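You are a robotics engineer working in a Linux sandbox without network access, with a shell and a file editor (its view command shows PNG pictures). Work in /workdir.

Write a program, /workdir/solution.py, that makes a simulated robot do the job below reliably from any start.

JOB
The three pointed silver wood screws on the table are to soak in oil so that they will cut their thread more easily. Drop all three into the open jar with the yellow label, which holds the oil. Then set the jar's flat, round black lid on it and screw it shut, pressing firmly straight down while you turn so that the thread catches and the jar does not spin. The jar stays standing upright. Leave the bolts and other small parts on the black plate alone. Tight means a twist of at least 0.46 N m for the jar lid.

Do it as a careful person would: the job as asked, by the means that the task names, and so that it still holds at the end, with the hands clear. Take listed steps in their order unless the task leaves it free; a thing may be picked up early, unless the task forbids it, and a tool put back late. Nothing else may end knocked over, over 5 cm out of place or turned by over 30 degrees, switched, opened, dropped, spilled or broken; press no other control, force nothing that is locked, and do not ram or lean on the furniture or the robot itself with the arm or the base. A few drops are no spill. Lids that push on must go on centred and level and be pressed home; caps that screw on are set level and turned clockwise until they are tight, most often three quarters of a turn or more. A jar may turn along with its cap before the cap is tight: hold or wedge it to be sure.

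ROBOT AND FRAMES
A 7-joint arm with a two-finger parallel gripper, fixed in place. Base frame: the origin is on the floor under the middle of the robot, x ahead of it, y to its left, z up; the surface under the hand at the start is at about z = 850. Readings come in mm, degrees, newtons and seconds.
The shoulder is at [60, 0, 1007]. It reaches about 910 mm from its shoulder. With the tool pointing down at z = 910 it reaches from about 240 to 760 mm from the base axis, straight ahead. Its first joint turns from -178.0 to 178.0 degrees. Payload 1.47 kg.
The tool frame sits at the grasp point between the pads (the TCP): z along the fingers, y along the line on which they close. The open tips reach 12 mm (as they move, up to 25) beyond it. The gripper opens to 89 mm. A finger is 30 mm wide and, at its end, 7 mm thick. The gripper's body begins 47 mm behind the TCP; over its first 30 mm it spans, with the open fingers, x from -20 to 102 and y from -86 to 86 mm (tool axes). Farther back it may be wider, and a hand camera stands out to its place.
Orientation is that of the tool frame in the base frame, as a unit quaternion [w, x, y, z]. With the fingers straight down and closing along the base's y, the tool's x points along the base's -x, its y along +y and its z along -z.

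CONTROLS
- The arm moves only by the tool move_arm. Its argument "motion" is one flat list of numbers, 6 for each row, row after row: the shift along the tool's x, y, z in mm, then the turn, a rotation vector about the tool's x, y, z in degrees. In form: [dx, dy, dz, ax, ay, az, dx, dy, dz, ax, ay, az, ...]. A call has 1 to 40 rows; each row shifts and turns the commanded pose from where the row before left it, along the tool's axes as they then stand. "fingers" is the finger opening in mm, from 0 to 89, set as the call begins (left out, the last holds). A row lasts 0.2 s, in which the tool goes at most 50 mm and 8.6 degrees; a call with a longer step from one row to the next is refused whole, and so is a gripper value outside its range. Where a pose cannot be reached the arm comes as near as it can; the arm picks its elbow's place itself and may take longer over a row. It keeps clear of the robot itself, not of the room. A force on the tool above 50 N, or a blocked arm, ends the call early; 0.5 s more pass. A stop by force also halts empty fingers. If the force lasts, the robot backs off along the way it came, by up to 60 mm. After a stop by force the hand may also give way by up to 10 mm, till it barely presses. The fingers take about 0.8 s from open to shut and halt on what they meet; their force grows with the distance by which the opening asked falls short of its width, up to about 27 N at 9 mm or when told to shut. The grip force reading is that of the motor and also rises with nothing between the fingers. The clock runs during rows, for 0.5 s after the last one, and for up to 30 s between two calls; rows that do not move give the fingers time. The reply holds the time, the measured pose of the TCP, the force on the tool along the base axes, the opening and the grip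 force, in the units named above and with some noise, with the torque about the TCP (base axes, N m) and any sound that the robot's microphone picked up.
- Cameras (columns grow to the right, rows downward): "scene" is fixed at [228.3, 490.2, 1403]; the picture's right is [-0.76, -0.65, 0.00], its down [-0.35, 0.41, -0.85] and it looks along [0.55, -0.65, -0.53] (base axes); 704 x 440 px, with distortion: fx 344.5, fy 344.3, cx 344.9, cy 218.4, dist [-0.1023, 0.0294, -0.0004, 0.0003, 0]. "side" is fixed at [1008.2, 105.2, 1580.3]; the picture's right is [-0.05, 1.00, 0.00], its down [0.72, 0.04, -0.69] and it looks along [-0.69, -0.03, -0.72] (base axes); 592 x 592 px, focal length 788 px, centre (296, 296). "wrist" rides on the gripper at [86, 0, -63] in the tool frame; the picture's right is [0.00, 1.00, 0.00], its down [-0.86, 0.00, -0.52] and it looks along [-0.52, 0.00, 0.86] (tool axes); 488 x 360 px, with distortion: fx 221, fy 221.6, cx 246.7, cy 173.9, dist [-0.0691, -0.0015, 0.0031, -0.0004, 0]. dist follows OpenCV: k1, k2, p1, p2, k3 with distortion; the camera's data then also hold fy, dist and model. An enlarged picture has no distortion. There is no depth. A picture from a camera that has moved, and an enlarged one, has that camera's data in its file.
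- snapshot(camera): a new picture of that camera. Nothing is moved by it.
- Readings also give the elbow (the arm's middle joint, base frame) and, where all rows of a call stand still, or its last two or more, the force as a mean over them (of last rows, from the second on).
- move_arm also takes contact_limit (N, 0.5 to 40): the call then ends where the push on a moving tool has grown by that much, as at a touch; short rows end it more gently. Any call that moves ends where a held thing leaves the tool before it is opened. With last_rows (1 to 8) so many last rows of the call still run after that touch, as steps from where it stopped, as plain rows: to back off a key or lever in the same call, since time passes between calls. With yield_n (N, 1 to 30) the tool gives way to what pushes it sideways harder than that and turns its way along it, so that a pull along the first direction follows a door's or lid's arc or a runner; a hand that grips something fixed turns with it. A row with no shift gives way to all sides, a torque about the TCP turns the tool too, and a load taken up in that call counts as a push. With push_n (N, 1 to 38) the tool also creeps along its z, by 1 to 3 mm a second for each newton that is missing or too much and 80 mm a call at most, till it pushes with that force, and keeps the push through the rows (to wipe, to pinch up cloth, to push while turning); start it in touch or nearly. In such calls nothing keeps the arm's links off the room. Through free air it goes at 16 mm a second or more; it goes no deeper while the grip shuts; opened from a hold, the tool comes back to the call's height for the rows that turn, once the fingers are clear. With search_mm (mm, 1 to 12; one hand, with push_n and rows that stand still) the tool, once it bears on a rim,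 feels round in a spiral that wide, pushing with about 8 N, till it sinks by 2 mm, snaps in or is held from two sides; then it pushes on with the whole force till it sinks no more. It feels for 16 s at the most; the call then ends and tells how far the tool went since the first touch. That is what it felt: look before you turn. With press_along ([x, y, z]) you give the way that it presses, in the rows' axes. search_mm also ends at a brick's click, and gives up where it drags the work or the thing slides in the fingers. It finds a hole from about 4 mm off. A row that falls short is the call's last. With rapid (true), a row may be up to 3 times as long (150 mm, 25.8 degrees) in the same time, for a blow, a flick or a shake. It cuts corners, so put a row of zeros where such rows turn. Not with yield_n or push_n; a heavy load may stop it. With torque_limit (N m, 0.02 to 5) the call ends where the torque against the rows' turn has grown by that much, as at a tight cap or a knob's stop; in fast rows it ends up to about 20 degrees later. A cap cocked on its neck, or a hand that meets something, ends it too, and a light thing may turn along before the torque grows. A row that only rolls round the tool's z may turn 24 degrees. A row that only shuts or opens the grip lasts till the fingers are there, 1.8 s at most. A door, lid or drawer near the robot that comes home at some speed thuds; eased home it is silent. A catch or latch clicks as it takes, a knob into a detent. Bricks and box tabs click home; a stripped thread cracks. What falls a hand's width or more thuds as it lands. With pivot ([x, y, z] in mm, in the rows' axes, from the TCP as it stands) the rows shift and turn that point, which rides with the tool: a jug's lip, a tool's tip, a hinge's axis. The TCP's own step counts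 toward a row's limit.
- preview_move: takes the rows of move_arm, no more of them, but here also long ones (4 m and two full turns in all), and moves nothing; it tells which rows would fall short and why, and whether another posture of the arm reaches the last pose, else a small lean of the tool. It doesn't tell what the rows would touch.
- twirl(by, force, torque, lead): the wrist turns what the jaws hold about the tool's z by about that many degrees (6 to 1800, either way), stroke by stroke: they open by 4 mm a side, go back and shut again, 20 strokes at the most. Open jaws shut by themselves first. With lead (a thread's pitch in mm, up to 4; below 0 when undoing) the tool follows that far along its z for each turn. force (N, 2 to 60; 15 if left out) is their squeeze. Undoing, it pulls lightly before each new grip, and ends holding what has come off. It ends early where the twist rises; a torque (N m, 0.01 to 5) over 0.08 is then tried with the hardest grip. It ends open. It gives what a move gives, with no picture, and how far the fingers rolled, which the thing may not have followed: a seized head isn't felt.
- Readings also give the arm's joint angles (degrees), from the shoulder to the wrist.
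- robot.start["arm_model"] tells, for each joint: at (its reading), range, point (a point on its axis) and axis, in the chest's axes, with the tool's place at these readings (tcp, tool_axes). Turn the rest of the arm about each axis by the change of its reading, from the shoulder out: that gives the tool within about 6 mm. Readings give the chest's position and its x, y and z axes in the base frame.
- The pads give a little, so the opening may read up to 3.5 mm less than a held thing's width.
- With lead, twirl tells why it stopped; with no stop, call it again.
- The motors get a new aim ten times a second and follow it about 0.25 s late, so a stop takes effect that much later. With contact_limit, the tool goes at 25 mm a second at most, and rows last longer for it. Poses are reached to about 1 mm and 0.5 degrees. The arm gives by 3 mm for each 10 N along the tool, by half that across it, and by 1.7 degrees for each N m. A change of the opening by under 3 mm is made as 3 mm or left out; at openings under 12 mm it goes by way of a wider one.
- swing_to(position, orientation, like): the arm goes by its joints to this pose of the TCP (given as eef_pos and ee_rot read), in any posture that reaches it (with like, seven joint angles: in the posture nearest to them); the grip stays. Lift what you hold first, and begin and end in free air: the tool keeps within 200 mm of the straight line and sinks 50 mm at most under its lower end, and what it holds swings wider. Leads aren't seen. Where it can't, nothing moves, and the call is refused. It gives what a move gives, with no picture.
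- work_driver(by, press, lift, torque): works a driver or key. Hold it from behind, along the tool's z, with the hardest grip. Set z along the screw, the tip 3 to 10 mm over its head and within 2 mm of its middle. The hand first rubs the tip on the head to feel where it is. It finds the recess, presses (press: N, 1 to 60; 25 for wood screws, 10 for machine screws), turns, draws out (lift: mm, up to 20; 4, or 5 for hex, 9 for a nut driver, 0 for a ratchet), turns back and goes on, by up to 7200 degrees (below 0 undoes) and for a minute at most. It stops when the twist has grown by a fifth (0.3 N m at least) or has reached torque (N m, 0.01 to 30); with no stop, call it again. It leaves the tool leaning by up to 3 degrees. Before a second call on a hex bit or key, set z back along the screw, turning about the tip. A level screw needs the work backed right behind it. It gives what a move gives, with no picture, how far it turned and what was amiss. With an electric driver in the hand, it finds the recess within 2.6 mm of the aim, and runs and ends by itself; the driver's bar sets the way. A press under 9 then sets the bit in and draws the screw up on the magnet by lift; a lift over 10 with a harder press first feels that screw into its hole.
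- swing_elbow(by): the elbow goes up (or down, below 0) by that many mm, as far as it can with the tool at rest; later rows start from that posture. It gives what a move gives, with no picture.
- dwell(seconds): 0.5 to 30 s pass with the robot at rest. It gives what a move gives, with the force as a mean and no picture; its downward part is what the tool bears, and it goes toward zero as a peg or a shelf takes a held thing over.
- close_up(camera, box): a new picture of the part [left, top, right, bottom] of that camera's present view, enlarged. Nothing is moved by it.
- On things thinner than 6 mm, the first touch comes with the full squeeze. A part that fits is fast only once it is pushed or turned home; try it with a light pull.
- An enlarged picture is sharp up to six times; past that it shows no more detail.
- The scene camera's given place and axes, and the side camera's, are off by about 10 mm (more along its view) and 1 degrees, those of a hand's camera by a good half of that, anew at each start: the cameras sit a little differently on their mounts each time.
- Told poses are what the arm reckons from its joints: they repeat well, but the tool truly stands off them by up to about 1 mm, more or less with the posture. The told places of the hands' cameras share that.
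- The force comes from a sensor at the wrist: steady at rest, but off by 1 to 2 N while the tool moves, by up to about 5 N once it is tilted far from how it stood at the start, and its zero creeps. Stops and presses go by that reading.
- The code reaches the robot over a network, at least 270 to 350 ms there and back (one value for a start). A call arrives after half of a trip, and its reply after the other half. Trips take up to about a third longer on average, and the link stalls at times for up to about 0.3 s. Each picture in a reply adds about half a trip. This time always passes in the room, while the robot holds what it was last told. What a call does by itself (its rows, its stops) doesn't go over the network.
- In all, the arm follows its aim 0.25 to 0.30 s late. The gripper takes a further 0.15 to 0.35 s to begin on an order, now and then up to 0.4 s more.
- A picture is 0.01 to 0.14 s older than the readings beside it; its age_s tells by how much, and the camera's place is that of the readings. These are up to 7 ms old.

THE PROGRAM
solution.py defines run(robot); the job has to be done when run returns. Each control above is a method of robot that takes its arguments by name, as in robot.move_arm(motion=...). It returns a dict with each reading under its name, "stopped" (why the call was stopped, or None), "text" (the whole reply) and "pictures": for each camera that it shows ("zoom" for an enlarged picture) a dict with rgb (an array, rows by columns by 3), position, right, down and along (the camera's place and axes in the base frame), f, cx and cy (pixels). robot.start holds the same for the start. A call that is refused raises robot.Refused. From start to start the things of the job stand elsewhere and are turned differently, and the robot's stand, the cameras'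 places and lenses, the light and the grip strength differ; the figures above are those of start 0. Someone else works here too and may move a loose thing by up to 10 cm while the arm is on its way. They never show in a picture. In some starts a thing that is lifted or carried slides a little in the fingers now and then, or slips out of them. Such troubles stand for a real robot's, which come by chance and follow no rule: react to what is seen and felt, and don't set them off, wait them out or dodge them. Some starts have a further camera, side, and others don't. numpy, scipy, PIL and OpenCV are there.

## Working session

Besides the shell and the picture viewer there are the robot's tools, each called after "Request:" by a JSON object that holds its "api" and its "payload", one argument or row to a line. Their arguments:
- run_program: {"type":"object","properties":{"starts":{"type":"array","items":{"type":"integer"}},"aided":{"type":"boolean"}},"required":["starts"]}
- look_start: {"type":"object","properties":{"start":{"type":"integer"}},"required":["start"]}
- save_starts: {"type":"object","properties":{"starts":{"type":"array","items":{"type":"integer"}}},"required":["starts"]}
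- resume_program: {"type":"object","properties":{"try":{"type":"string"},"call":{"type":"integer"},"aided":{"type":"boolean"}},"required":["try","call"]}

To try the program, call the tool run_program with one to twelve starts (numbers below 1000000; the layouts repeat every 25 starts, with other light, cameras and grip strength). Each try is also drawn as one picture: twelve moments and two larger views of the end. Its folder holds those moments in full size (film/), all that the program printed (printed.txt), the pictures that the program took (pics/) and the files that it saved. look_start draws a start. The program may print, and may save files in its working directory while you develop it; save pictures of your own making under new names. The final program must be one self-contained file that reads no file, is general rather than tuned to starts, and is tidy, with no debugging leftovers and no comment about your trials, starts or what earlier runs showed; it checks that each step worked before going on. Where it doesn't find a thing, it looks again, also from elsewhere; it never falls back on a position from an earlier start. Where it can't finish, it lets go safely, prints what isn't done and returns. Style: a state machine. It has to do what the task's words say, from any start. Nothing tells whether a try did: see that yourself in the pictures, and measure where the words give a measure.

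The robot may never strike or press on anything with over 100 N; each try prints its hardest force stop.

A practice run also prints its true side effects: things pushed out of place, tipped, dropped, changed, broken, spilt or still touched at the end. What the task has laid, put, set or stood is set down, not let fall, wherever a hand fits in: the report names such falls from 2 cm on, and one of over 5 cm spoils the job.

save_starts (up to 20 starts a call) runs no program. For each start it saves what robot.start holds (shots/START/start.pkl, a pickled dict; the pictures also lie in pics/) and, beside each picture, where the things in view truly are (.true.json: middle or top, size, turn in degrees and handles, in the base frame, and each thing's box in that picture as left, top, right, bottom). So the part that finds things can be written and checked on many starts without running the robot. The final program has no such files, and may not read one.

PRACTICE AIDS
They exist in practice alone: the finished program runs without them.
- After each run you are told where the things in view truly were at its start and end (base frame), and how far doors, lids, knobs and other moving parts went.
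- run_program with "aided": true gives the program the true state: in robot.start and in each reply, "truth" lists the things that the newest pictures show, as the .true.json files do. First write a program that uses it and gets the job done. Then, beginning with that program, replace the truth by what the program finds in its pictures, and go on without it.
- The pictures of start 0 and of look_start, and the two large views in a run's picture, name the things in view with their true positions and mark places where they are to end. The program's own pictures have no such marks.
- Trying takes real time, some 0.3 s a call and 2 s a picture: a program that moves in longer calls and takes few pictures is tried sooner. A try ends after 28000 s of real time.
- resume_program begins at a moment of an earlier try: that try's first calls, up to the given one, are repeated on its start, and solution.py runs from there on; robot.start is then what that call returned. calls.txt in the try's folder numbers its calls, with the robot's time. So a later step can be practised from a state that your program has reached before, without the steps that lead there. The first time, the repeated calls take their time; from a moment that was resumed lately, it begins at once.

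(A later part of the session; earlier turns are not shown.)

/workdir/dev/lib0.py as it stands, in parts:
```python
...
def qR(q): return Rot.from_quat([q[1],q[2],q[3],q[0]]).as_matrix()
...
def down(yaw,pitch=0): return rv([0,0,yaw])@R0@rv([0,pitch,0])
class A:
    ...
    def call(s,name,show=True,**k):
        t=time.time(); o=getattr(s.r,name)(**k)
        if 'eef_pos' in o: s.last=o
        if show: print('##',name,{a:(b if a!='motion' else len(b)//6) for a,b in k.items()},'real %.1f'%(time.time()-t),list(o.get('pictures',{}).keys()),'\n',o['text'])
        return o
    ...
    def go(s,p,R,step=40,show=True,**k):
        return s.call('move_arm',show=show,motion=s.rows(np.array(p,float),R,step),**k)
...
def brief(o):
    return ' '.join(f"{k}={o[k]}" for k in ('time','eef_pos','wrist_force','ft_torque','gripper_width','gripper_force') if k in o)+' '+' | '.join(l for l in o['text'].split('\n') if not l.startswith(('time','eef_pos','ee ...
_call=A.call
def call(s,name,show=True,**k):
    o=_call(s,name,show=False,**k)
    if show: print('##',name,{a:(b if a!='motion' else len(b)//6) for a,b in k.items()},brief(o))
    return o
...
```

Request:
{"api": "run_program", "payload": {
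  "starts": [0],
  "aided": true
}}

```text
start 0: the program ran to its end; ended at 111 s after 67 calls; force stops 0; side effects: ink yellow/cap is still touched; picture: runs/003_start0/film.png
truly, at the start (base frame, mm): wood screw middle [618.0, -42.0, 854.0], turned -128.0 degrees; ink jar middle [604.0, 194.0, 895.0], turned 85.0 degrees; wood screw middle [448.0, 118.0, 854.0], turned 28.0 degrees; wood screw middle [612.0, 78.0, 854.0], turned -138.0 degrees; jar lid middle [368.0, 127.0, 857.0], turned -45.0 degrees
truly, at the end (base frame, mm): wood screw middle [604.0, 205.0, 860.0], turned -155.0 degrees; ink jar middle [602.0, 199.0, 897.0], turned 85.0 degrees; wood screw middle [606.0, 195.0, 859.0], turned 32.0 degrees; wood screw middle [622.0, 199.0, 863.0], turned 78.0 degrees; jar lid middle [604.0, 195.0, 941.0], turned -125.0 degrees; cloth tape roll middle [757.0, 170.0, 874.0], turned -45.0 degrees; short tape strip middle [478.0, 295.0, 855.0], its own corners [[432.0, 327.0, 851.0], [505.0, 247.0, 866.0], [523.0, 263.0, 863.0], [450.0, 343.0, 852.0]], 100% lying open; short tape strip middle [508.0, 324.0, 852.0], its own corners [[456.0, 347.0, 852.0], [545.0, 283.0, 860.0], [559.0, 302.0, 857.0], [470.0, 366.0, 852.0]], 100% lying open; cardboard spacer middle [727.0, 37.0, 852.0], turned -37.0 degrees; ink spatula middle [590.0, 421.0, 857.0], turned 127.0 degrees; release paper middle [424.0, 333.0, 859.0], its own corners [[254.0, 375.0, 863.0], [478.0, 172.0, 893.0], [595.0, 291.0, 862.0], [372.0, 494.0, 887.0]], 100% lying open; long tape strip middle [391.0, 300.0, 857.0], its own corners [[273.0, 377.0, 860.0], [476.0, 192.0, 883.0], [509.0, 225.0, 874.0], [306.0, 411.0, 864.0]], 100% lying open; cardboard spacer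 middle [769.0, -2.0, 852.0], turned -20.0 degrees; cardboard spacer middle [687.0, -51.0, 852.0], turned -51.0 degrees; short tape strip middle [410.0, 416.0, 856.0], its own corners [[364.0, 447.0, 868.0], [438.0, 368.0, 851.0], [456.0, 385.0, 851.0], [382.0, 462.0, 871.0]], 100% lying open; short tape strip middle [380.0, 387.0, 854.0], its own corners [[329.0, 411.0, 861.0], [416.0, 344.0, 852.0], [430.0, 363.0, 851.0], [345.0, 429.0, 865.0]], 100% lying open
48.0], 'yaw': -45.0, 'tilt': 0, 'foot_top_z': [850.0, 898.0]}, {'name': 'short tape strip', 'centre': [478.0, 295.0, 855.0], 'corners': [[450.0, 343.0, 852.0], [432.0, 327.0, 851.0], [505.0, 247.0, 866.0], [523.0, 263.0, 863.0]], 'top_z': 866.0, 'own_corners': [[432.0, 327.0, 851.0], [505.0, 247.0, 866.0], [523.0, 263.0, 863.0], [450.0, 343.0, 852.0]], 'lies_open': 1.0}, {'name': 'short tape strip', 'centre': [508.0, 324.0, 852.0], 'corners': [[559.0, 302.0, 857.0], [470.0, 366.0, 852.0], [456.0, 347.0, 852.0], [545.0, 283.0, 860.0]], 'top_z': 860.0, 'own_corners': [[456.0, 347.0, 852.0], [545.0, 283.0, 860.0], [559.0, 302.0, 857.0], [470.0, 366.0, 852.0]], 'lies_open': 1.0}, {'name': 'cardboard spacer', 'centre': [727.0, 37.0, 852.0], 'size': [38.0, 64.0, 4.0], 'yaw': -37.0, 'tilt': 0, 'foot_top_z': [850.0, 854.0]}, {'name': 'ink spatula', 'centre': [590.0, 421.0, 857.0], 'size': [200.0, 36.0, 14.0], 'yaw': 127.0, 'tilt': 0, 'foot_top_z': [850.0, 864.0]}, {'name': 'release paper', 'centre': [424.0, 333.0, 859.0], 'corners': [[595.0, 291.0, 862.0], [372.0, 494.0, 887.0], [254.0, 375.0, 863.0], [478.0, 172.0, 893.0]], 'top_z': 893.0, 'own_corners': [[254.0, 375.0, 863.0], [478.0, 172.0, 893.0], [595.0, 291.0, 862.0], [372.0, 494.0, 887.0]], 'lies_open': 1.0}, {'name': 'long tape strip', 'centre': [391.0, 300.0, 857.0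], 'corners': [[509.0, 225.0, 874.0], [306.0, 411.0, 864.0], [273.0, 377.0, 860.0], [476.0, 192.0, 883.0]], 'top_z': 883.0, 'own_corners': [[273.0, 377.0, 860.0], [476.0, 192.0, 883.0], [509.0, 225.0, 874.0], [306.0, 411.0, 864.0]], 'lies_open': 1.0}, {'name': 'cardboard spacer', 'centre': [769.0, -2.0, 852.0], 'size': [38.0, 64.0, 4.0], 'yaw': -20.0, 'tilt': 0, 'foot_top_z': [850.0, 854.0]}, {'name': 'cardboard spacer', 'centre': [687.0, -51.0, 852.0], 'size': [38.0, 64.0, 4.0], 'yaw': -51.0, 'tilt': 0, 'foot_top_z': [850.0, 854.0]}, {'name': 'short tape strip', 'centre': [410.0, 416.0, 856.0], 'corners': [[382.0, 462.0, 871.0], [364.0, 447.0, 868.0], [438.0, 368.0, 851.0], [456.0, 385.0, 851.0]], 'top_z': 871.0, 'own_corners': [[364.0, 447.0, 868.0], [438.0, 368.0, 851.0], [456.0, 385.0, 851.0], [382.0, 462.0, 871.0]], 'lies_open': 1.0}, {'name': 'short tape strip', 'centre': [380.0, 387.0, 854.0], 'corners': [[430.0, 363.0, 851.0], [345.0, 429.0, 865.0], [329.0, 411.0, 861.0], [416.0, 344.0, 852.0]], 'top_z': 865.0, 'own_corners': [[329.0, 411.0, 861.0], [416.0, 344.0, 852.0], [430.0, 363.0, 851.0], [345.0, 429.0, 865.0]], 'lies_open': 1.0}]
```

```bash
cd /workdir; grep '^##' runs/003_start0/printed.txt | sed 's/joints allow a turn about the tool.s z of/allow/; s/joint angles/J/; s/the commanded pose now.*//; s/## //; s/gripper_//g; s/wrist_force/F/; s/ft_torque/T/; s/eef_pos/p/' | cut -c1-300 | sed -n '3,16p;44,70p'; ls runs/003_start0/pics | grep png | tr '\n' ' '; cat > dev/sheet.py <<'E'
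import sys,cv2,numpy as np,glob
def sheet(files,out='/workdir/dev/t.png',cols=3,size=(488,360)):
    ims=[]
    for f in files:
        im=cv2.imread(f) if isinstance(f,str) else f
        s=min(size[0]/im.shape[1],size[1]/im.shape[0])
        im=cv2.resize(im,None,fx=s,fy=s,interpolation=cv2.INTER_AREA if s<1 else cv2.INTER_CUBIC)
        c=np.zeros((size[1],size[0],3),np.uint8); c[:im.shape[0],:im.shape[1]]=im[:size[1],:size[0]]
        if isinstance(f,str): cv2.putText(c,'/'.join(f.split('/')[-3::2])[:-4],(3,12),0,0.4,(0,255,0),1)
        ims.append(c)
    while len(ims)%cols: ims.append(np.zeros_like(ims[0]))
    cv2.imwrite(out,np.vstack([np.hstack(ims[i:i+cols]) for i in range(0,len(ims),cols)]))
if __name__=='__main__':
    sheet(sys.argv[3:],cols=int(sys.argv[1]),size=(int(sys.argv[2]),int(int(sys.argv[2])*360/488)))
E
python3 dev/sheet.py 4 440 $(ls runs/003_start0/pics/*.png | sed -n '4,9p;18,30p')
```

```text
move_arm {'motion': 5} time=8.2 p=[448.8, 99.9, 1049.9] F=[0.0, -0.5, 0.4] T=[0.07, 0.01, 0.0] width=88.8 force=0.2 J: [-75.6, -51.9, 59.7, 115.5, 43.4, 95.3, 135.8] | allow: [60.0, -340.0]
move_arm {'motion': 6, 'fingers': 22} time=10.3 p=[618.2, -42.1, 1010.6] F=[0.7, 0.1, -0.1] T=[-0.01, 0.11, -0.02] width=21.6 force=0.0 J: [-129.7, -40.0, 101.6, 86.4, 38.6, 85.5, 99.9] | allow: [80.0, -290.0]
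move_arm {'motion': 3} time=12.1 p=[617.9, -42.5, 900.0] F=[0.1, -0.5, 0.0] T=[0.07, 0.01, 0.0] width=21.6 force=0.0 J: [-128.5, -46.0, 106.4, 98.7, 46.4, 72.0, 94.6] | allow: [90.0, -290.0]
snapshot {'camera': 'wrist'}  taken
move_arm {'motion': 1} time=13.8 p=[618.1, -42.1, 880.5] F=[0.3, -0.3, 0.1] T=[0.04, 0.05, -0.01] width=21.6 force=0.1 J: [-129.2, -47.2, 107.9, 99.7, 48.1, 70.4, 93.7] | allow: [90.0, -290.0]
move_arm {'motion': 6, 'contact_limit': 2} time=15.8 p=[617.9, -42.1, 876.1] F=[0.1, 0.2, 0.5] T=[0.0, 0.06, 0.0] width=21.6 force=0.0 J: [-129.3, -47.6, 108.2, 100.0, 48.5, 70.0, 93.5] | allow: [90.0, -290.0] | stopped in row 5: the force on the tool changed by as much as was asked; 
move_arm {'motion': 1} time=17.8 p=[617.8, -42.1, 876.8] F=[0.0, -0.3, 0.2] T=[0.05, 0.01, 0.0] width=21.6 force=0.0 J: [-129.3, -47.5, 108.2, 99.9, 48.5, 70.1, 93.5] | allow: [90.0, -290.0]
move_arm {'motion': 1, 'fingers': 0} time=20.4 p=[618.0, -41.4, 877.9] F=[-0.2, -0.3, 2.3] T=[0.07, 0.01, 0.0] width=5.2 force=26.2 mean force: [0.04, -0.22, 0.61] | J: [-128.8, -47.8, 107.8, 99.9, 48.1, 70.0, 93.9] | allow: [90.0, -290.0]
move_arm {'motion': 4} time=22.3 p=[617.6, -43.6, 1009.4] F=[0.3, -0.2, 0.1] T=[0.03, 0.05, 0.0] width=5.2 force=25.5 J: [-129.4, -41.0, 100.1, 86.8, 40.6, 85.9, 97.8] | allow: [90.0, -290.0]
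close_up {'camera': 'wrist', 'box': [186, 150, 306, 270]}  2.97 times; it has an f, cx and cy of its own
move_arm {'motion': 7} time=25.6 p=[590.5, 189.7, 1022.0] F=[-0.1, -0.3, 0.3] T=[0.04, 0.03, 0.02] width=5.2 force=25.3 J: [-67.4, -44.9, 77.3, 127.8, 85.0, 38.5, 123.5] | allow: [50.0, -340.0]
move_arm {'motion': 2, 'contact_limit': 3} time=29.0 p=[589.2, 188.3, 960.8] F=[0.2, -0.8, 0.6] T=[0.08, 0.1, 0.08] width=5.2 force=25.7 J: [-71.9, -44.9, 86.8, 130.4, 97.1, 33.9, 113.8] | allow: [60.0, -300.0]
close_up {'camera': 'wrist', 'box': [146, 110, 346, 310]}  1.74 times; it has an f, cx and cy of its own
close_up {'camera': 'side', 'box': [340, 380, 490, 550]}  3.48 times; it has an f, cx and cy of its own
move_arm {'motion': 2, 'contact_limit': 3} time=75.3 p=[590.0, 188.8, 961.0] F=[0.3, -0.6, 0.6] T=[0.05, 0.11, 0.06] width=5.2 force=25.6 J: [-71.9, -39.3, 88.8, 129.9, 94.4, 28.8, 113.5] | allow: [60.0, -290.0]
close_up {'camera': 'wrist', 'box': [146, 110, 346, 310]}  1.74 times; it has an f, cx and cy of its own
close_up {'camera': 'side', 'box': [340, 380, 490, 550]}  3.48 times; it has an f, cx and cy of its own
move_arm {'motion': 3, 'fingers': 16} time=78.5 p=[589.9, 188.9, 961.1] F=[0.4, -0.7, 0.4] T=[0.07, 0.1, 0.07] width=15.9 force=0.0 mean force: [0.29, -0.74, 0.42] | J: [-71.8, -39.3, 88.7, 129.9, 94.3, 28.9, 113.5] | allow: [60.0, -290.0]
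move_arm {'motion': 2} time=79.9 p=[589.1, 188.6, 1022.1] F=[-0.2, -0.9, 0.4] T=[0.1, 0.04, 0.07] width=15.9 force=0.0 J: [-65.4, -40.0, 77.5, 128.3, 82.3, 34.3, 122.9] | allow: [50.0, -340.0]
close_up {'camera': 'wrist', 'box': [186, 114, 306, 234]}  2.98 times; it has an f, cx and cy of its own
close_up {'camera': 'wrist', 'box': [186, 114, 306, 234]}  2.98 times; it has an f, cx and cy of its own
move_arm {'motion': 6, 'fingers': 89} time=87.8 p=[368.1, 126.5, 1011.2] F=[0.0, -0.1, 0.2] T=[0.01, 0.0, 0.0] width=88.8 force=0.1 J: [-67.3, -72.6, 52.1, 130.6, 51.2, 104.7, 131.0] | allow: [70.0, 0.0]
move_arm {'motion': 3} time=89.6 p=[368.4, 126.2, 899.7] F=[0.0, -0.2, 0.2] T=[0.03, 0.0, -0.01] width=88.8 force=0.2 J: [-63.4, -79.4, 65.9, 143.5, 64.2, 95.1, 129.8] | allow: [50.0, -30.0]
snapshot {'camera': 'wrist'}  taken
move_arm {'motion': 1, 'contact_limit': 3} time=92.3 p=[368.3, 126.9, 871.3] F=[0.1, 0.0, 0.0] T=[-0.01, 0.0, -0.01] width=88.8 force=0.1 J: [-62.5, -79.9, 70.5, 145.7, 68.2, 92.3, 129.7] | allow: [50.0, -40.0]
move_arm {'motion': 1, 'fingers': 0} time=94.7 p=[368.3, 126.9, 871.5] F=[0.1, 0.0, 0.1] T=[0.01, 0.01, 0.0] width=68.4 force=26.8 mean force: [0.09, -0.07, 0.02] | J: [-62.4, -79.9, 70.5, 145.7, 68.2, 92.3, 129.7] | allow: [50.0, -40.0]
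move_arm {'motion': 4} time=96.7 p=[367.5, 126.1, 1009.9] F=[0.5, -0.3, 0.2] T=[0.05, 0.07, -0.01] width=68.4 force=26.7 J: [-67.0, -72.9, 52.1, 130.9, 51.2, 104.5, 131.1] | allow: [70.0, 0.0]
snapshot {'camera': 'wrist'}  taken
move_arm {'motion': 17} time=101.7 p=[604.1, 196.4, 1009.9] F=[0.1, -0.3, 0.3] T=[0.05, 0.01, -0.01] width=68.4 force=26.7 J: [-110.5, -42.7, 103.5, 81.3, 41.9, 87.5, 24.9] | allow: [160.0, -220.0]
move_arm {'motion': 19} time=106.4 p=[603.9, 193.6, 1009.2] F=[0.3, -0.3, 0.1] T=[0.04, 0.03, -0.01] width=68.4 force=27.0 J: [-122.0, -28.4, 128.8, 82.7, 21.7, 79.5, -113.7] | allow: [310.0, -70.0]
move_arm {'motion': 1} time=107.8 p=[604.1, 194.5, 970.1] F=[0.3, -0.1, 0.0] T=[0.02, 0.04, -0.01] width=68.4 force=26.6 J: [-121.0, -29.4, 128.9, 88.4, 23.8, 73.5, -115.5] | allow: [310.0, -70.0]
snapshot {'camera': 'wrist'}  taken
move_arm {'motion': 11, 'contact_limit': 3} time=110.7 p=[604.2, 194.8, 955.2] F=[-0.2, 0.6, 1.0] T=[0.07, -0.05, 0.0] width=68.4 force=27.2 J: [-120.6, -30.1, 128.9, 90.3, 24.6, 71.4, -116.1] | allow: [310.0, -70.0] | stopped in row 8: the force on the tool changed by as much as was asked; 
close_up {'camera': 'side', 'box': [340, 380, 490, 550]}  3.48 times; it has an f, cx and cy of its own
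000_scene.png 000_side.png 000_wrist.png 002_zoom.png 005_zoom.png 010_wrist.png 017_zoom.png 021_zoom.png 022_zoom.png 029_wrist.png 036_zoom.png 040_zoom.png 041_zoom.png 047_wrist.png 054_zoom.png 059_zoom.png 060_zoom.png 065_zoom.png 067_zoom.png 071_wrist.png 076_wrist.png 082_wrist.png 084_zoom.png 
```

View /workdir/dev/t.png

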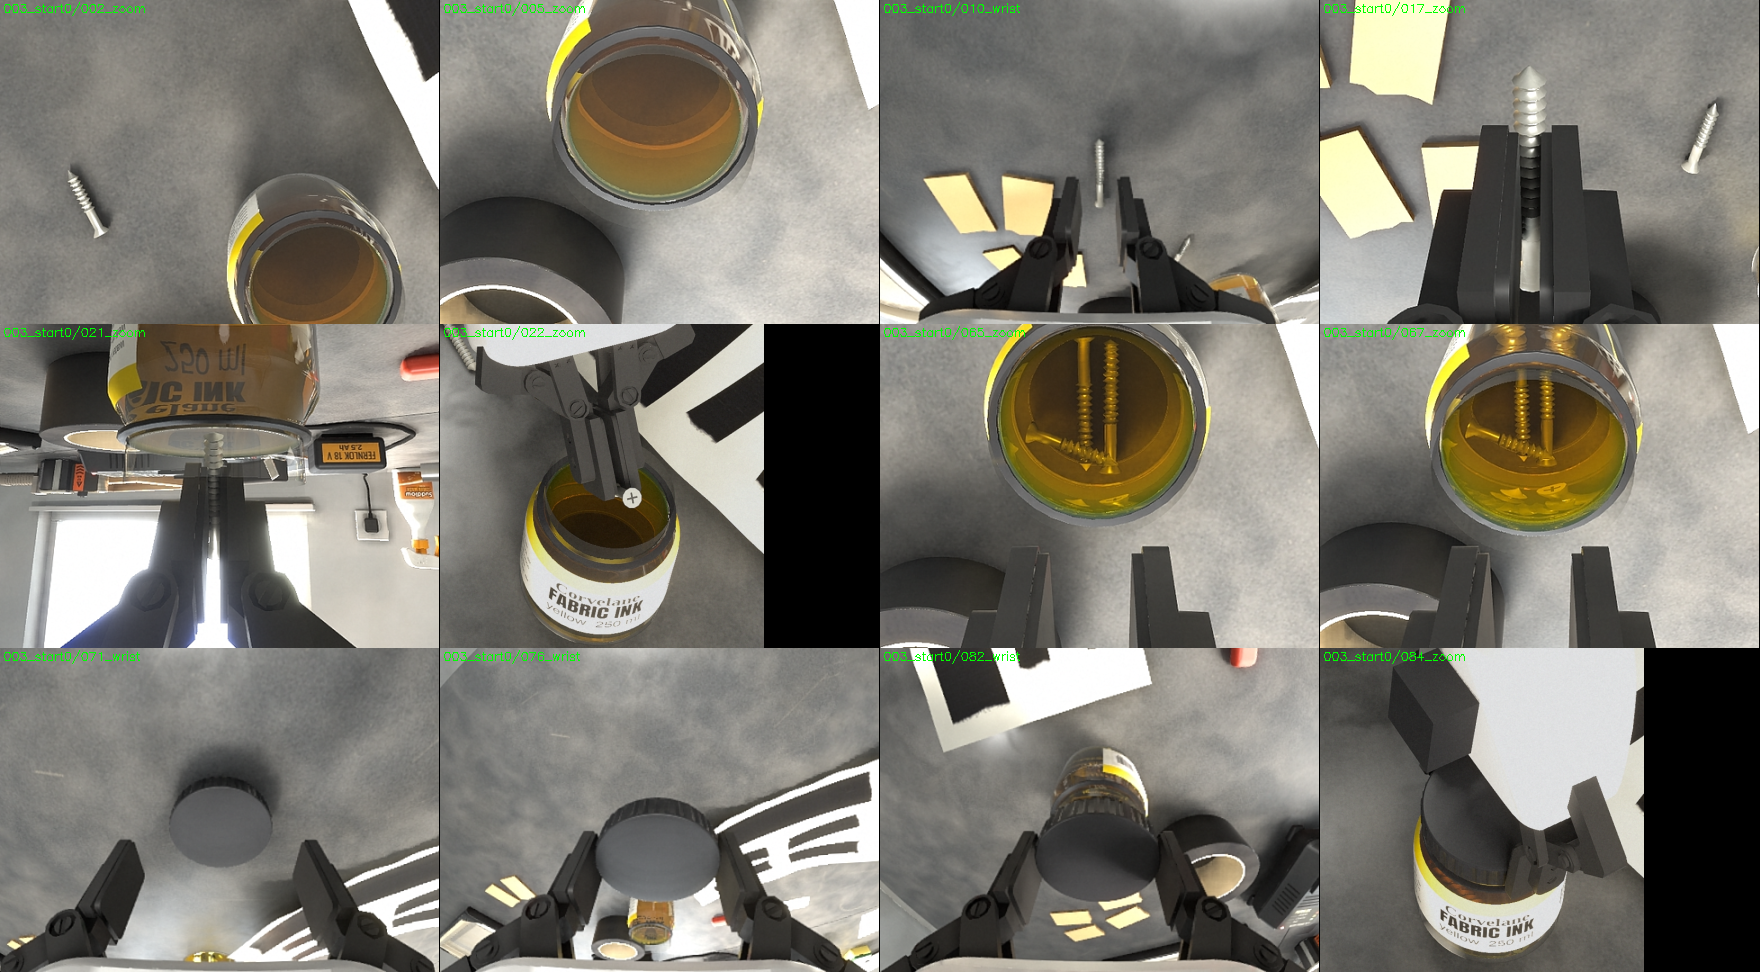

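```bash
cd /workdir; grep -v '^##' runs/003_start0/printed.txt | python3 -c "
import sys,ast
for l in sys.stdin:
    if l.startswith('[{'):
        print([t for t in ast.literal_eval(l) if t['name'] in ('ink jar','jar lid')])
"; cat runs/003_start0/calls.txt | tail -4; grep '^##' runs/003_start0/printed.txt | sed 's/joints allow a turn about the tool.s z of/allow/; s/joint angles/J/; s/the commanded pose now.*//; s/## //; s/gripper_//g; s/wrist_force/F/; s/ft_torque/T/; s/eef_pos/p/' | cut -c1-150 | sed -n '17,44p' | grep -v -e close_up -e snapshot; for n in 002 005 065 067; do cat runs/003_start0/pics/${n}_zoom.json; echo; done
```

```text
[{'name': 'ink jar', 'centre': [604.0, 194.0, 895.0], 'size': [76.0, 76.0, 90.0], 'yaw': 85.0, 'tilt': 0, 'foot_top_z': [850.0, 940.0]}, {'name': 'jar lid', 'centre': [368.0, 127.0, 857.0], 'size': [69.0, 68.0, 15.0], 'yaw': -45.0, 'tilt': 0, 'foot_top_z': [850.0, 865.0]}]
[{'name': 'ink jar', 'centre': [604.0, 194.0, 895.0], 'size': [76.0, 76.0, 90.0], 'yaw': 85.0, 'tilt': 0, 'foot_top_z': [850.0, 940.0]}, {'name': 'jar lid', 'centre': [368.0, 126.0, 996.0], 'size': [69.0, 68.0, 15.0], 'yaw': -45.0, 'tilt': 0, 'foot_top_z': [988.0, 1003.0]}]
[{'name': 'ink jar', 'centre': [602.0, 199.0, 897.0], 'size': [76.0, 76.0, 90.0], 'yaw': 85.0, 'tilt': 5, 'foot_top_z': [848.0, 947.0]}, {'name': 'jar lid', 'centre': [604.0, 195.0, 941.0], 'size': [69.0, 68.0, 15.0], 'yaw': -125.0, 'tilt': 5, 'foot_top_z': [929.0, 953.0]}]
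64 107.8 s move_arm
65 108.1 s snapshot
66 110.7 s move_arm
67 111.1 s close_up
move_arm {'motion': 3, 'fingers': 16} time=32.1 p=[589.2, 188.4, 960.9] F=[0.2, -0.8, 0.5] T=[0.07, 0.09, 0.08] width=15.9 force=0.1 mean force: [0.18
move_arm {'motion': 2} time=33.5 p=[589.1, 188.3, 1021.3] F=[0.3, -0.7, 0.2] T=[0.07, 0.07, 0.06] width=15.9 force=0.1 J: [-67.2, -45.2, 77.0, 128.1, 
move_arm {'motion': 6, 'fingers': 22} time=35.6 p=[448.3, 117.9, 1011.2] F=[0.6, -0.4, 0.1] T=[0.05, 0.11, -0.01] width=22.0 force=0.0 J: [-66.4, -44.
move_arm {'motion': 3} time=37.2 p=[447.4, 118.0, 898.6] F=[-0.1, -0.4, 0.0] T=[0.05, -0.01, 0.0] width=22.0 force=0.0 J: [-69.7, -45.0, 76.9, 133.1, 
move_arm {'motion': 1} time=38.9 p=[448.0, 118.1, 880.7] F=[0.0, -0.1, 0.5] T=[0.02, 0.01, 0.0] width=22.0 force=0.1 J: [-71.1, -44.7, 80.0, 134.3, 49
move_arm {'motion': 6, 'contact_limit': 2} time=40.8 p=[447.9, 118.3, 875.6] F=[0.0, -0.3, 0.2] T=[0.05, 0.0, 0.0] width=22.0 force=0.0 J: [-71.8, -44
move_arm {'motion': 1} time=42.0 p=[448.3, 118.2, 876.5] F=[0.2, -0.2, 0.2] T=[0.02, 0.03, 0.0] width=22.0 force=0.1 J: [-71.4, -44.6, 80.8, 134.5, 49
move_arm {'motion': 1, 'fingers': 0} time=43.9 p=[448.3, 118.3, 876.5] F=[0.2, -0.3, 0.2] T=[0.04, 0.03, 0.0] width=5.2 force=25.2 mean force: [0.13, 
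move_arm {'motion': 4} time=45.8 p=[447.9, 118.1, 1010.2] F=[0.1, -0.2, -0.1] T=[0.02, 0.02, 0.0] width=5.2 force=25.3 J: [-66.5, -44.3, 63.4, 121.4, 
move_arm {'motion': 6} time=48.5 p=[589.3, 188.3, 1020.7] F=[0.3, -1.0, 0.3] T=[0.11, 0.07, 0.09] width=5.2 force=25.6 J: [-66.5, -42.7, 77.5, 128.1, 
move_arm {'motion': 2, 'contact_limit': 3} time=51.8 p=[589.4, 189.3, 961.5] F=[0.3, -0.7, 0.3] T=[0.07, 0.09, 0.08] width=5.2 force=26.5 J: [-71.8, -
move_arm {'motion': 3, 'fingers': 16} time=55.0 p=[589.4, 189.6, 961.4] F=[0.3, -0.6, 0.3] T=[0.06, 0.09, 0.07] width=15.9 force=0.0 mean force: [0.26
move_arm {'motion': 2} time=56.3 p=[588.3, 188.3, 1022.3] F=[0.2, -0.6, 0.5] T=[0.06, 0.09, 0.06] width=15.9 force=0.0 J: [-66.1, -42.7, 77.1, 128.3, 
move_arm {'motion': 7, 'fingers': 22} time=58.9 p=[612.3, 78.4, 1009.5] F=[-0.4, -0.5, 0.2] T=[0.08, -0.02, 0.0] width=22.0 force=0.0 J: [-116.1, -40.
move_arm {'motion': 3} time=60.5 p=[612.5, 77.1, 899.9] F=[0.5, -0.4, -0.2] T=[0.06, 0.07, 0.0] width=22.0 force=0.1 J: [-115.9, -46.8, 105.4, 98.6, 4
move_arm {'motion': 1} time=62.2 p=[611.5, 78.5, 880.0] F=[-0.3, -0.4, 0.3] T=[0.05, -0.04, -0.01] width=22.0 force=0.0 J: [-116.0, -48.2, 106.7, 100.
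move_arm {'motion': 6, 'contact_limit': 2} time=64.0 p=[612.0, 78.3, 876.0] F=[-0.2, 0.0, 0.7] T=[0.04, 0.0, 0.0] width=22.0 force=0.0 J: [-116.2, -48
move_arm {'motion': 1} time=65.2 p=[612.1, 78.2, 876.0] F=[0.1, -0.1, 0.4] T=[0.04, 0.01, 0.01] width=22.0 force=0.1 J: [-116.3, -48.5, 107.1, 100.2, 
move_arm {'motion': 1, 'fingers': 0} time=67.0 p=[611.7, 77.9, 876.8] F=[0.0, -0.1, 0.1] T=[0.0, 0.01, 0.0] width=5.2 force=25.9 mean force: [0.07, -0
move_arm {'motion': 4} time=68.9 p=[611.5, 78.1, 1009.6] F=[0.4, -0.5, 0.3] T=[0.08, 0.07, 0.0] width=5.2 force=26.1 J: [-115.8, -41.8, 98.4, 87.5, 41
move_arm {'motion': 7} time=71.9 p=[588.6, 188.2, 1022.1] F=[-0.2, -0.6, 0.0] T=[0.06, 0.02, 0.05] width=5.2 force=25.9 J: [-65.5, -40.2, 77.3, 128.3,
move_arm {'motion': 2, 'contact_limit': 3} time=75.3 p=[590.0, 188.8, 961.0] F=[0.3, -0.6, 0.6] T=[0.05, 0.11, 0.06] width=5.2 force=25.6 J: [-71.9, -
{"position": [526.1, 133.6, 1157.3], "right": [-0.2588, 0.9658, -0.0163], "down": [0.9556, 0.2585, 0.1413], "along": [0.1407, 0.021, -0.9898], "f": 657.5, "cx": 246.0, "cy": 180.1, "age_s": 0.029}
{"position": [516.2, 162.1, 1093.3], "right": [-0.3445, 0.9388, 0.0022], "down": [0.8025, 0.2933, 0.5197], "along": [0.4872, 0.1808, -0.8544], "f": 657.5, "cx": 246.0, "cy": 180.1, "age_s": 0.026}
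{"position": [564.9, 179.6, 1102.2], "right": [-0.344, 0.939, -0.0023], "down": [0.8926, 0.3277, 0.3097], "along": [0.2916, 0.1045, -0.9508], "f": 657.5, "cx": 246.0, "cy": 180.1, "age_s": 0.051}
{"position": [516.0, 162.5, 1093.1], "right": [-0.3406, 0.9402, 0.0036], "down": [0.8043, 0.2894, 0.519], "along": [0.4869, 0.1797, -0.8547], "f": 657.5, "cx": 246.0, "cy": 180.1, "age_s": 0.05}
```

```bash
cd /workdir; cat >> dev/lib0.py <<'E'
def brief(o):
    ex=' | '.join(l[:170] for l in o['text'].split('\n') if not l.startswith(('time','eef_pos','ee_rot','wrist_force','ft_torque','gripper_','chest','elbow','joint angles')))
    ex=ex.replace("joints allow a turn about the tool's z of","allow").replace('; the commanded pose now lies on the row\'s line, as far along as the tool got','')
    if 'eef_pos' not in o: return ex
    R=qR(o['ee_rot']); yaw=np.degrees(np.arctan2(-R[1,0],-R[0,0]))
    return f"t={o['time']} p={o['eef_pos']} yaw={yaw:.1f} F={o['wrist_force']} T={o['ft_torque']} w={o['gripper_width']} {ex}"
def tr(o): return ' ; '.join(f"{t['name']} {t['centre']} yaw {t['yaw']} tilt {t['tilt']}" for t in o['truth'] if t['name'] in ('ink jar','jar lid'))
E
cat > solution.py <<'E'
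exec(open('/workdir/dev/lib0.py').read())
def run(robot):
    a=A(robot)
    o=a.call('dwell',seconds=0.5)
    for z in (964,961,959,957,955,953,951,949):
        o=a.go([604,194,z],down(300),step=1,contact_limit=6)
        o=a.call('close_up',show=False,camera='side',box=[340,380,490,550]); print('     ',tr(o))
        a.call('close_up',show=False,camera='scene',box=[250,240,350,340])
E
```

```text
(no output)
```

Request:
{"api": "resume_program", "payload": {
  "try": "003_start0",
  "call": 64,
  "aided": true
}}

```text
start 0: the program ran to its end; ended at 133 s after 25 calls; force stops 0; side effects: ink yellow/cap is still touched; picture: runs/004_start0/film.png
truly, at the start (base frame, mm): wood screw middle [618.0, -42.0, 854.0], turned -128.0 degrees; ink jar middle [604.0, 194.0, 895.0], turned 85.0 degrees; wood screw middle [448.0, 118.0, 854.0], turned 28.0 degrees; wood screw middle [612.0, 78.0, 854.0], turned -138.0 degrees; jar lid middle [368.0, 127.0, 857.0], turned -45.0 degrees
truly, at the end (base frame, mm): wood screw middle [605.0, 201.0, 857.0], turned -160.0 degrees; ink jar middle [604.0, 195.0, 895.0], turned 85.0 degrees; wood screw middle [607.0, 191.0, 857.0], turned 20.0 degrees; wood screw middle [625.0, 192.0, 861.0], turned 90.0 degrees; jar lid middle [604.0, 195.0, 939.0], turned -125.0 degrees; cloth tape roll middle [757.0, 170.0, 874.0], turned -45.0 degrees; short tape strip middle [478.0, 295.0, 855.0], its own corners [[432.0, 327.0, 851.0], [505.0, 247.0, 866.0], [523.0, 263.0, 863.0], [450.0, 343.0, 852.0]], 100% lying open; short tape strip middle [508.0, 324.0, 852.0], its own corners [[456.0, 347.0, 852.0], [545.0, 283.0, 860.0], [559.0, 302.0, 857.0], [470.0, 366.0, 852.0]], 100% lying open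; cardboard spacer middle [727.0, 37.0, 852.0], turned -37.0 degrees; ink spatula middle [590.0, 421.0, 857.0], turned 127.0 degrees; release paper middle [424.0, 333.0, 859.0], its own corners [[254.0, 375.0, 863.0], [478.0, 172.0, 893.0], [595.0, 291.0, 862.0], [372.0, 494.0, 887.0]], 100% lying open; long tape strip middle [391.0, 300.0, 857.0], its own corners [[273.0, 377.0, 860.0], [476.0, 192.0, 883.0], [509.0, 225.0, 874.0], [306.0, 411.0, 864.0]], 100% lying open; cardboard spacer middle [769.0, -2.0, 852.0], turned -20.0 degrees; cardboard spacer middle [687.0, -51.0, 852.0], turned -51.0 degrees; short tape strip middle [410.0, 416.0, 856.0], its own corners [[364.0, 447.0, 868.0], [438.0, 368.0, 851.0], [456.0, 385.0, 851.0], [382.0, 462.0, 871.0]], 100% lying open; short tape strip middle [380.0, 387.0, 854.0], its own corners [[329.0, 411.0, 861.0], [416.0, 344.0, 852.0], [430.0, 363.0, 851.0], [345.0, 429.0, 865.0]], 100% lying open
## dwell {'seconds': 0.5} t=109.1 p=[604.3, 194.3, 970.4] yaw=-59.7 F=[0.2, -0.3, 0.0] T=[0.05, 0.02, 0.0] w=68.4 mean force: [0.17, -0.23, 0.03]
## move_arm {'motion': 7, 'contact_limit': 6} t=111.5 p=[603.3, 193.9, 963.6] yaw=-60.3 F=[0.2, 0.0, 0.2] T=[-0.01, 0.02, 0.0] w=68.4 allow: [310.0, -70.0]
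      ink jar [604.0, 194.0, 895.0] yaw 85.0 tilt 0 ; jar lid [603.0, 194.0, 950.0] yaw -125.0 tilt 0
## move_arm {'motion': 3, 'contact_limit': 6} t=114.2 p=[604.0, 194.6, 961.5] yaw=-59.7 F=[-0.1, -0.4, 0.5] T=[0.04, 0.0, -0.01] w=68.4 allow: [310.0, -70.0]
      ink jar [604.0, 194.0, 895.0] yaw 85.0 tilt 0 ; jar lid [604.0, 195.0, 947.0] yaw -125.0 tilt 0
## move_arm {'motion': 3, 'contact_limit': 6} t=117.1 p=[604.5, 194.1, 961.6] yaw=-60.3 F=[-0.4, 0.4, 4.6] T=[-0.11, 0.04, -0.01] w=68.4 allow: [310.0, -70.0]
      ink jar [604.0, 194.0, 895.0] yaw 85.0 tilt 0 ; jar lid [604.0, 194.0, 944.0] yaw -125.0 tilt 0
## move_arm {'motion': 5, 'contact_limit': 6} t=120.2 p=[603.6, 193.4, 954.0] yaw=-59.7 F=[-0.8, -0.4, 0.3] T=[0.03, 0.01, -0.01] w=68.4 allow: [310.0, -70.0]
      ink jar [603.0, 194.0, 895.0] yaw 85.0 tilt 0 ; jar lid [603.0, 194.0, 940.0] yaw -125.0 tilt 0
## move_arm {'motion': 2, 'contact_limit': 6} t=122.7 p=[604.5, 193.7, 955.4] yaw=-60.3 F=[0.2, -0.5, -0.2] T=[0.08, 0.02, 0.0] w=68.4 allow: [310.0, -70.0]
      ink jar [604.0, 194.0, 895.0] yaw 85.0 tilt 0 ; jar lid [604.0, 195.0, 941.0] yaw -125.0 tilt 0
## move_arm {'motion': 3, 'contact_limit': 6} t=125.5 p=[603.6, 194.6, 953.3] yaw=-59.7 F=[0.7, -0.2, 0.5] T=[0.02, 0.07, -0.01] w=68.4 allow: [310.0, -70.0]
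      ink jar [604.0, 195.0, 895.0] yaw 85.0 tilt 0 ; jar lid [603.0, 195.0, 939.0] yaw -125.0 tilt 0
## move_arm {'motion': 3, 'contact_limit': 6} t=128.3 p=[604.1, 194.1, 953.3] yaw=-60.3 F=[0.6, 0.2, 3.2] T=[0.01, 0.04, -0.01] w=68.4 allow: [310.0, -70.0]
      ink jar [604.0, 195.0, 895.0] yaw 85.0 tilt 0 ; jar lid [604.0, 195.0, 939.0] yaw -125.0 tilt 0
## move_arm {'motion': 5, 'contact_limit': 6} t=131.5 p=[604.3, 194.2, 953.2] yaw=-60.3 F=[0.1, -0.2, 0.7] T=[-0.03, 0.04, 0.0] w=68.4 allow: [310.0, -70.0] | stopped in row 5: the force on the tool changed by as much as was asked
      ink jar [604.0, 195.0, 895.0] yaw 85.0 tilt 0 ; jar lid [604.0, 195.0, 939.0] yaw -125.0 tilt 0
```

```bash
cd /workdir; cat > solution.py <<'E'
exec(open('/workdir/dev/lib0.py').read())
def run(robot):
    a=A(robot)
    def see(): 
        o=a.call('close_up',show=False,camera='side',box=[340,380,490,550]); print('     ',tr(o))
    o=a.call('move_arm',motion=[0]*18); o=a.call('move_arm',motion=[0]*6)
    for d in ([.5,0,0],[.5,0,0],[-.5,0,0],[-.5,0,0],[0,0,0]):
        a.call('move_arm',motion=d+[0,0,0])
    o=a.go([604,194,963],down(300))
    o=a.call('move_arm',motion=[0]*30,push_n=15,search_mm=4); see()
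    o=a.call('move_arm',motion=[0]*30,push_n=35); see()
    for i in range(10):
        o=a.call('move_arm',motion=[0,0,0,0,0,10]*3,push_n=35,torque_limit=0.6); see()
E
```

```text
(no output)
```

Request:
{"api": "resume_program", "payload": {
  "try": "003_start0",
  "call": 64,
  "aided": true
}}

```text
start 0: the program ran to its end; ended at 146 s after 32 calls; force stops 0; side effects: ink yellow is still touched; picture: runs/005_start0/film.png
truly, at the start (base frame, mm): wood screw middle [618.0, -42.0, 854.0], turned -128.0 degrees; ink jar middle [604.0, 194.0, 895.0], turned 85.0 degrees; wood screw middle [448.0, 118.0, 854.0], turned 28.0 degrees; wood screw middle [612.0, 78.0, 854.0], turned -138.0 degrees; jar lid middle [368.0, 127.0, 857.0], turned -45.0 degrees
truly, at the end (base frame, mm): ink jar middle [610.0, 191.0, 895.0], turned -155.0 degrees; jar lid middle [610.0, 191.0, 938.0], turned -64.0 degrees; cloth tape roll middle [757.0, 170.0, 874.0], turned -45.0 degrees; short tape strip middle [478.0, 295.0, 855.0], its own corners [[432.0, 327.0, 851.0], [505.0, 247.0, 866.0], [523.0, 263.0, 863.0], [450.0, 343.0, 852.0]], 100% lying open; short tape strip middle [508.0, 324.0, 852.0], its own corners [[456.0, 347.0, 852.0], [545.0, 283.0, 860.0], [559.0, 302.0, 857.0], [470.0, 366.0, 852.0]], 100% lying open; cardboard spacer middle [727.0, 37.0, 852.0], turned -37.0 degrees; ink spatula middle [590.0, 421.0, 857.0], turned 127.0 degrees; release paper middle [424.0, 333.0, 859.0], its own corners [[254.0, 375.0, 863.0], [478.0, 172.0, 893.0], [595.0, 291.0, 862.0], [372.0, 494.0, 887.0]], 100% lying open; long tape strip middle [391.0, 300.0, 857.0], its own corners [[273.0, 377.0, 860.0], [476.0, 192.0, 883.0],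 [509.0, 225.0, 874.0], [306.0, 411.0, 864.0]], 100% lying open; cardboard spacer middle [769.0, -2.0, 852.0], turned -20.0 degrees; cardboard spacer middle [687.0, -51.0, 852.0], turned -51.0 degrees; short tape strip middle [410.0, 416.0, 856.0], its own corners [[364.0, 447.0, 868.0], [438.0, 368.0, 851.0], [456.0, 385.0, 851.0], [382.0, 462.0, 871.0]], 100% lying open; cardboard spacer middle [730.0, -87.0, 852.0], turned -33.0 degrees; short tape strip middle [380.0, 387.0, 854.0], its own corners [[329.0, 411.0, 861.0], [416.0, 344.0, 852.0], [430.0, 363.0, 851.0], [345.0, 429.0, 865.0]], 100% lying open; battery charger middle [924.0, 220.0, 879.0], turned -59.0 degrees; battery pack middle [873.0, 471.0, 874.0], turned -65.0 degrees
 yaw -154.0 tilt 0
## move_arm {'motion': 3, 'push_n': 35, 'torque_limit': 0.6} t=127.9 p=[607.8, 193.6, 935.6] yaw=-119.9 F=[-6.8, -0.6, 26.7] T=[0.13, 0.12, 0.16] w=68.4 allow: [250.0, -120.0]
      ink jar [608.0, 195.0, 895.0] yaw 84.0 tilt 0 ; jar lid [609.0, 195.0, 938.0] yaw 176.0 tilt 0
## move_arm {'motion': 3, 'push_n': 35, 'torque_limit': 0.6} t=130.1 p=[611.8, 192.9, 935.7] yaw=-149.7 F=[-1.0, -0.5, 34.1] T=[0.03, 0.04, 0.3] w=68.4 allow: [220.0, -150.0]
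      ink jar [613.0, 194.0, 895.0] yaw 55.0 tilt 0 ; jar lid [613.0, 194.0, 938.0] yaw 146.0 tilt 0
## move_arm {'motion': 3, 'push_n': 35, 'torque_limit': 0.6} t=132.3 p=[612.2, 191.9, 935.4] yaw=-179.9 F=[-0.3, -1.2, 34.9] T=[-0.11, -0.03, 0.34] w=68.4 allow: [190.0, -180.0]
      ink jar [613.0, 192.0, 895.0] yaw 24.0 tilt 0 ; jar lid [613.0, 192.0, 938.0] yaw 116.0 tilt 0
## move_arm {'motion': 3, 'push_n': 35, 'torque_limit': 0.6} t=134.5 p=[611.6, 191.1, 934.9] yaw=150.2 F=[0.1, -1.3, 34.1] T=[-0.27, 0.12, 0.33] w=68.8 allow: [160.0, -210.0]
      ink jar [613.0, 191.0, 895.0] yaw -5.0 tilt 0 ; jar lid [613.0, 191.0, 938.0] yaw 86.0 tilt 0
## move_arm {'motion': 3, 'push_n': 35, 'torque_limit': 0.6} t=136.7 p=[611.3, 191.0, 934.6] yaw=120.2 F=[0.3, -1.7, 33.2] T=[-0.05, 0.12, 0.3] w=69.2 allow: [130.0, -240.0]
      ink jar [612.0, 191.0, 895.0] yaw -35.0 tilt 0 ; jar lid [612.0, 191.0, 938.0] yaw 56.0 tilt 0
## move_arm {'motion': 3, 'push_n': 35, 'torque_limit': 0.6} t=138.9 p=[610.9, 190.7, 934.5] yaw=90.3 F=[-0.9, -1.3, 34.4] T=[-0.12, 0.14, 0.29] w=69.2 allow: [100.0, -270.0]
      ink jar [611.0, 190.0, 895.0] yaw -65.0 tilt 0 ; jar lid [611.0, 190.0, 938.0] yaw 26.0 tilt 0
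## move_arm {'motion': 3, 'push_n': 35, 'torque_limit': 0.6} t=141.1 p=[610.7, 192.1, 934.0] yaw=60.4 F=[1.1, 0.0, 33.5] T=[-0.11, 0.02, 0.29] w=69.6 allow: [70.0, -300.0]
      ink jar [611.0, 191.0, 895.0] yaw -95.0 tilt 0 ; jar lid [611.0, 191.0, 938.0] yaw -4.0 tilt 0
## move_arm {'motion': 3, 'push_n': 35, 'torque_limit': 0.6} t=143.2 p=[611.6, 191.5, 933.8] yaw=30.5 F=[4.2, -0.9, 33.8] T=[-0.2, -0.15, 0.27] w=69.6 allow: [40.0, -330.0]
      ink jar [611.0, 191.0, 895.0] yaw -125.0 tilt 0 ; jar lid [611.0, 191.0, 938.0] yaw -34.0 tilt 0
## move_arm {'motion': 3, 'push_n': 35, 'torque_limit': 0.6} t=145.4 p=[610.8, 190.7, 933.0] yaw=0.2 F=[2.2, -1.4, 34.3] T=[-0.17, 0.04, 0.3] w=70.0 allow: [10.0, -360.0]
      ink jar [610.0, 191.0, 895.0] yaw -155.0 tilt 0 ; jar lid [610.0, 191.0, 938.0] yaw -64.0 tilt 0
```

```bash
cd /workdir; head -16 runs/005_start0/printed.txt | cut -c1-330; python3 dev/sheet.py 4 400 $(ls runs/005_start0/pics/*zoom.png | tail -12 | sed -n '1,4p;9,12p')
```

```text
## move_arm {'motion': 3} t=109.3 p=[604.3, 194.3, 970.4] yaw=-59.8 F=[0.3, -0.3, 0.0] T=[0.05, 0.04, 0.0] w=68.4 mean force: [0.17, -0.24, 0.03] | allow: [310.0, -70.0]
## move_arm {'motion': 1} t=110.5 p=[604.3, 194.3, 970.4] yaw=-59.7 F=[0.2, -0.4, 0.3] T=[0.06, 0.02, -0.01] w=68.4 mean force: [0.15, -0.27, 0.02] | allow: [310.0, -70.0]
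## move_arm {'motion': 1} t=111.7 p=[603.3, 195.2, 970.1] yaw=-59.7 F=[0.1, -0.4, 0.2] T=[0.05, 0.01, -0.01] w=68.4 allow: [310.0, -70.0]
## move_arm {'motion': 1} t=112.8 p=[603.4, 195.1, 970.1] yaw=-59.7 F=[0.2, -0.2, 0.0] T=[0.02, 0.02, 0.0] w=68.4 allow: [310.0, -70.0]
## move_arm {'motion': 1} t=114.0 p=[603.4, 195.1, 970.1] yaw=-59.7 F=[0.0, -0.4, 0.2] T=[0.05, 0.0, -0.01] w=68.4 allow: [310.0, -70.0]
## move_arm {'motion': 1} t=115.2 p=[604.0, 194.3, 970.2] yaw=-59.8 F=[0.1, -0.5, 0.2] T=[0.06, 0.01, 0.0] w=68.4 allow: [310.0, -70.0]
## move_arm {'motion': 1} t=116.3 p=[603.9, 194.4, 970.2] yaw=-59.7 F=[0.2, -0.6, 0.1] T=[0.09, 0.02, -0.01] w=68.4 mean force: [0.21, -0.5, 0.16] | allow: [310.0, -70.0]
## move_arm {'motion': 1} t=117.5 p=[604.2, 194.6, 962.6] yaw=-60.3 F=[-0.1, -0.2, 0.0] T=[0.03, -0.02, 0.0] w=68.4 allow: [310.0, -70.0]
## move_arm {'motion': 5, 'push_n': 15, 'search_mm': 4} t=120.9 p=[605.7, 193.2, 953.1] yaw=-60.3 F=[-0.4, -0.2, 0.9] T=[0.08, -0.02, 0.0] w=68.4 mean force: [-0.84, -0.55, 6.83] | allow: [310.0, -70.0] | the tool went since the first touch: [1.1, -1.2, -7.7] | stopped in row 5: it sank and bears again, or is held from two sides
      ink jar [605.0, 194.0, 895.0] yaw 85.0 tilt 0 ; jar lid [605.0, 194.0, 939.0] yaw -125.0 tilt 0
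## move_arm {'motion': 5, 'push_n': 35} t=123.5 p=[608.0, 193.0, 947.7] yaw=-60.3 F=[-5.5, -1.6, 26.1] T=[-0.03, 0.24, 0.01] w=68.4 mean force: [-5.98, -1.31, 20.3] | allow: [310.0, -60.0]
      ink jar [608.0, 194.0, 895.0] yaw 85.0 tilt 0 ; jar lid [608.0, 194.0, 939.0] yaw -125.0 tilt 0
## move_arm {'motion': 3, 'push_n': 35, 'torque_limit': 0.6} t=125.6 p=[608.2, 192.9, 941.6] yaw=-90.2 F=[-7.6, -2.1, 28.5] T=[0.09, 0.24, 0.08] w=68.4 allow: [280.0, -90.0]
      ink jar [608.0, 194.0, 895.0] yaw 85.0 tilt 0 ; jar lid [608.0, 194.0, 939.0] yaw -154.0 tilt 0
## move_arm {'motion': 3, 'push_n': 35, 'torque_limit': 0.6} t=127.9 p=[607.8, 193.6, 935.6] yaw=-119.9 F=[-6.8, -0.6, 26.7] T=[0.13, 0.12, 0.16] w=68.4 allow: [250.0, -120.0]
      ink jar [608.0, 195.0, 895.0] yaw 84.0 tilt 0 ; jar lid [609.0, 195.0, 938.0] yaw 176.0 tilt 0
```

View /workdir/dev/t.png

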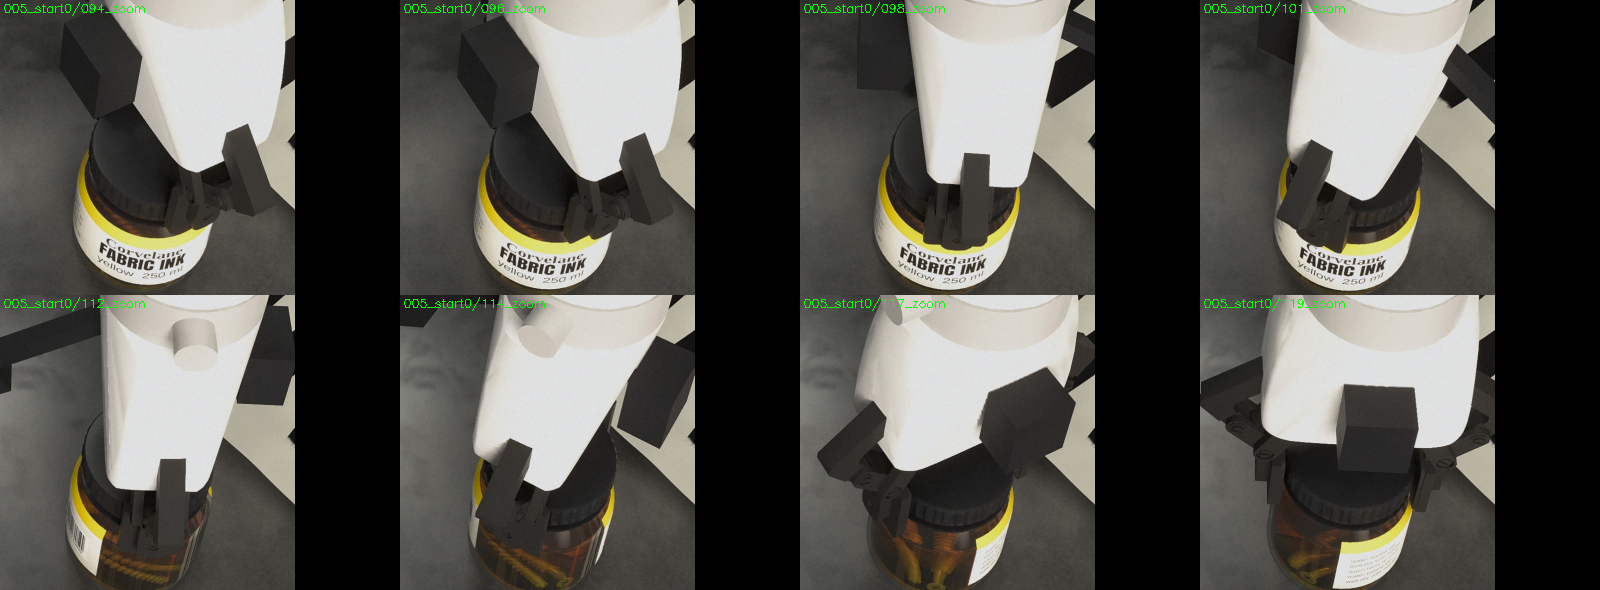

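```bash
cd /workdir; cat > solution.py <<'E'
exec(open('/workdir/dev/lib0.py').read())
def run(robot):
    a=A(robot)
    def see(): 
        o=a.call('close_up',show=False,camera='side',box=[340,380,490,550]); print('     ',tr(o))
    o=a.go([604,194,963],down(300))
    o=a.call('move_arm',motion=[0]*30,push_n=15,search_mm=4); see()
    for i in range(10):
        o=a.call('move_arm',motion=[0,0,0,0,0,10]*3,push_n=15,torque_limit=0.6); see()
E
```

```text
(no output)
```

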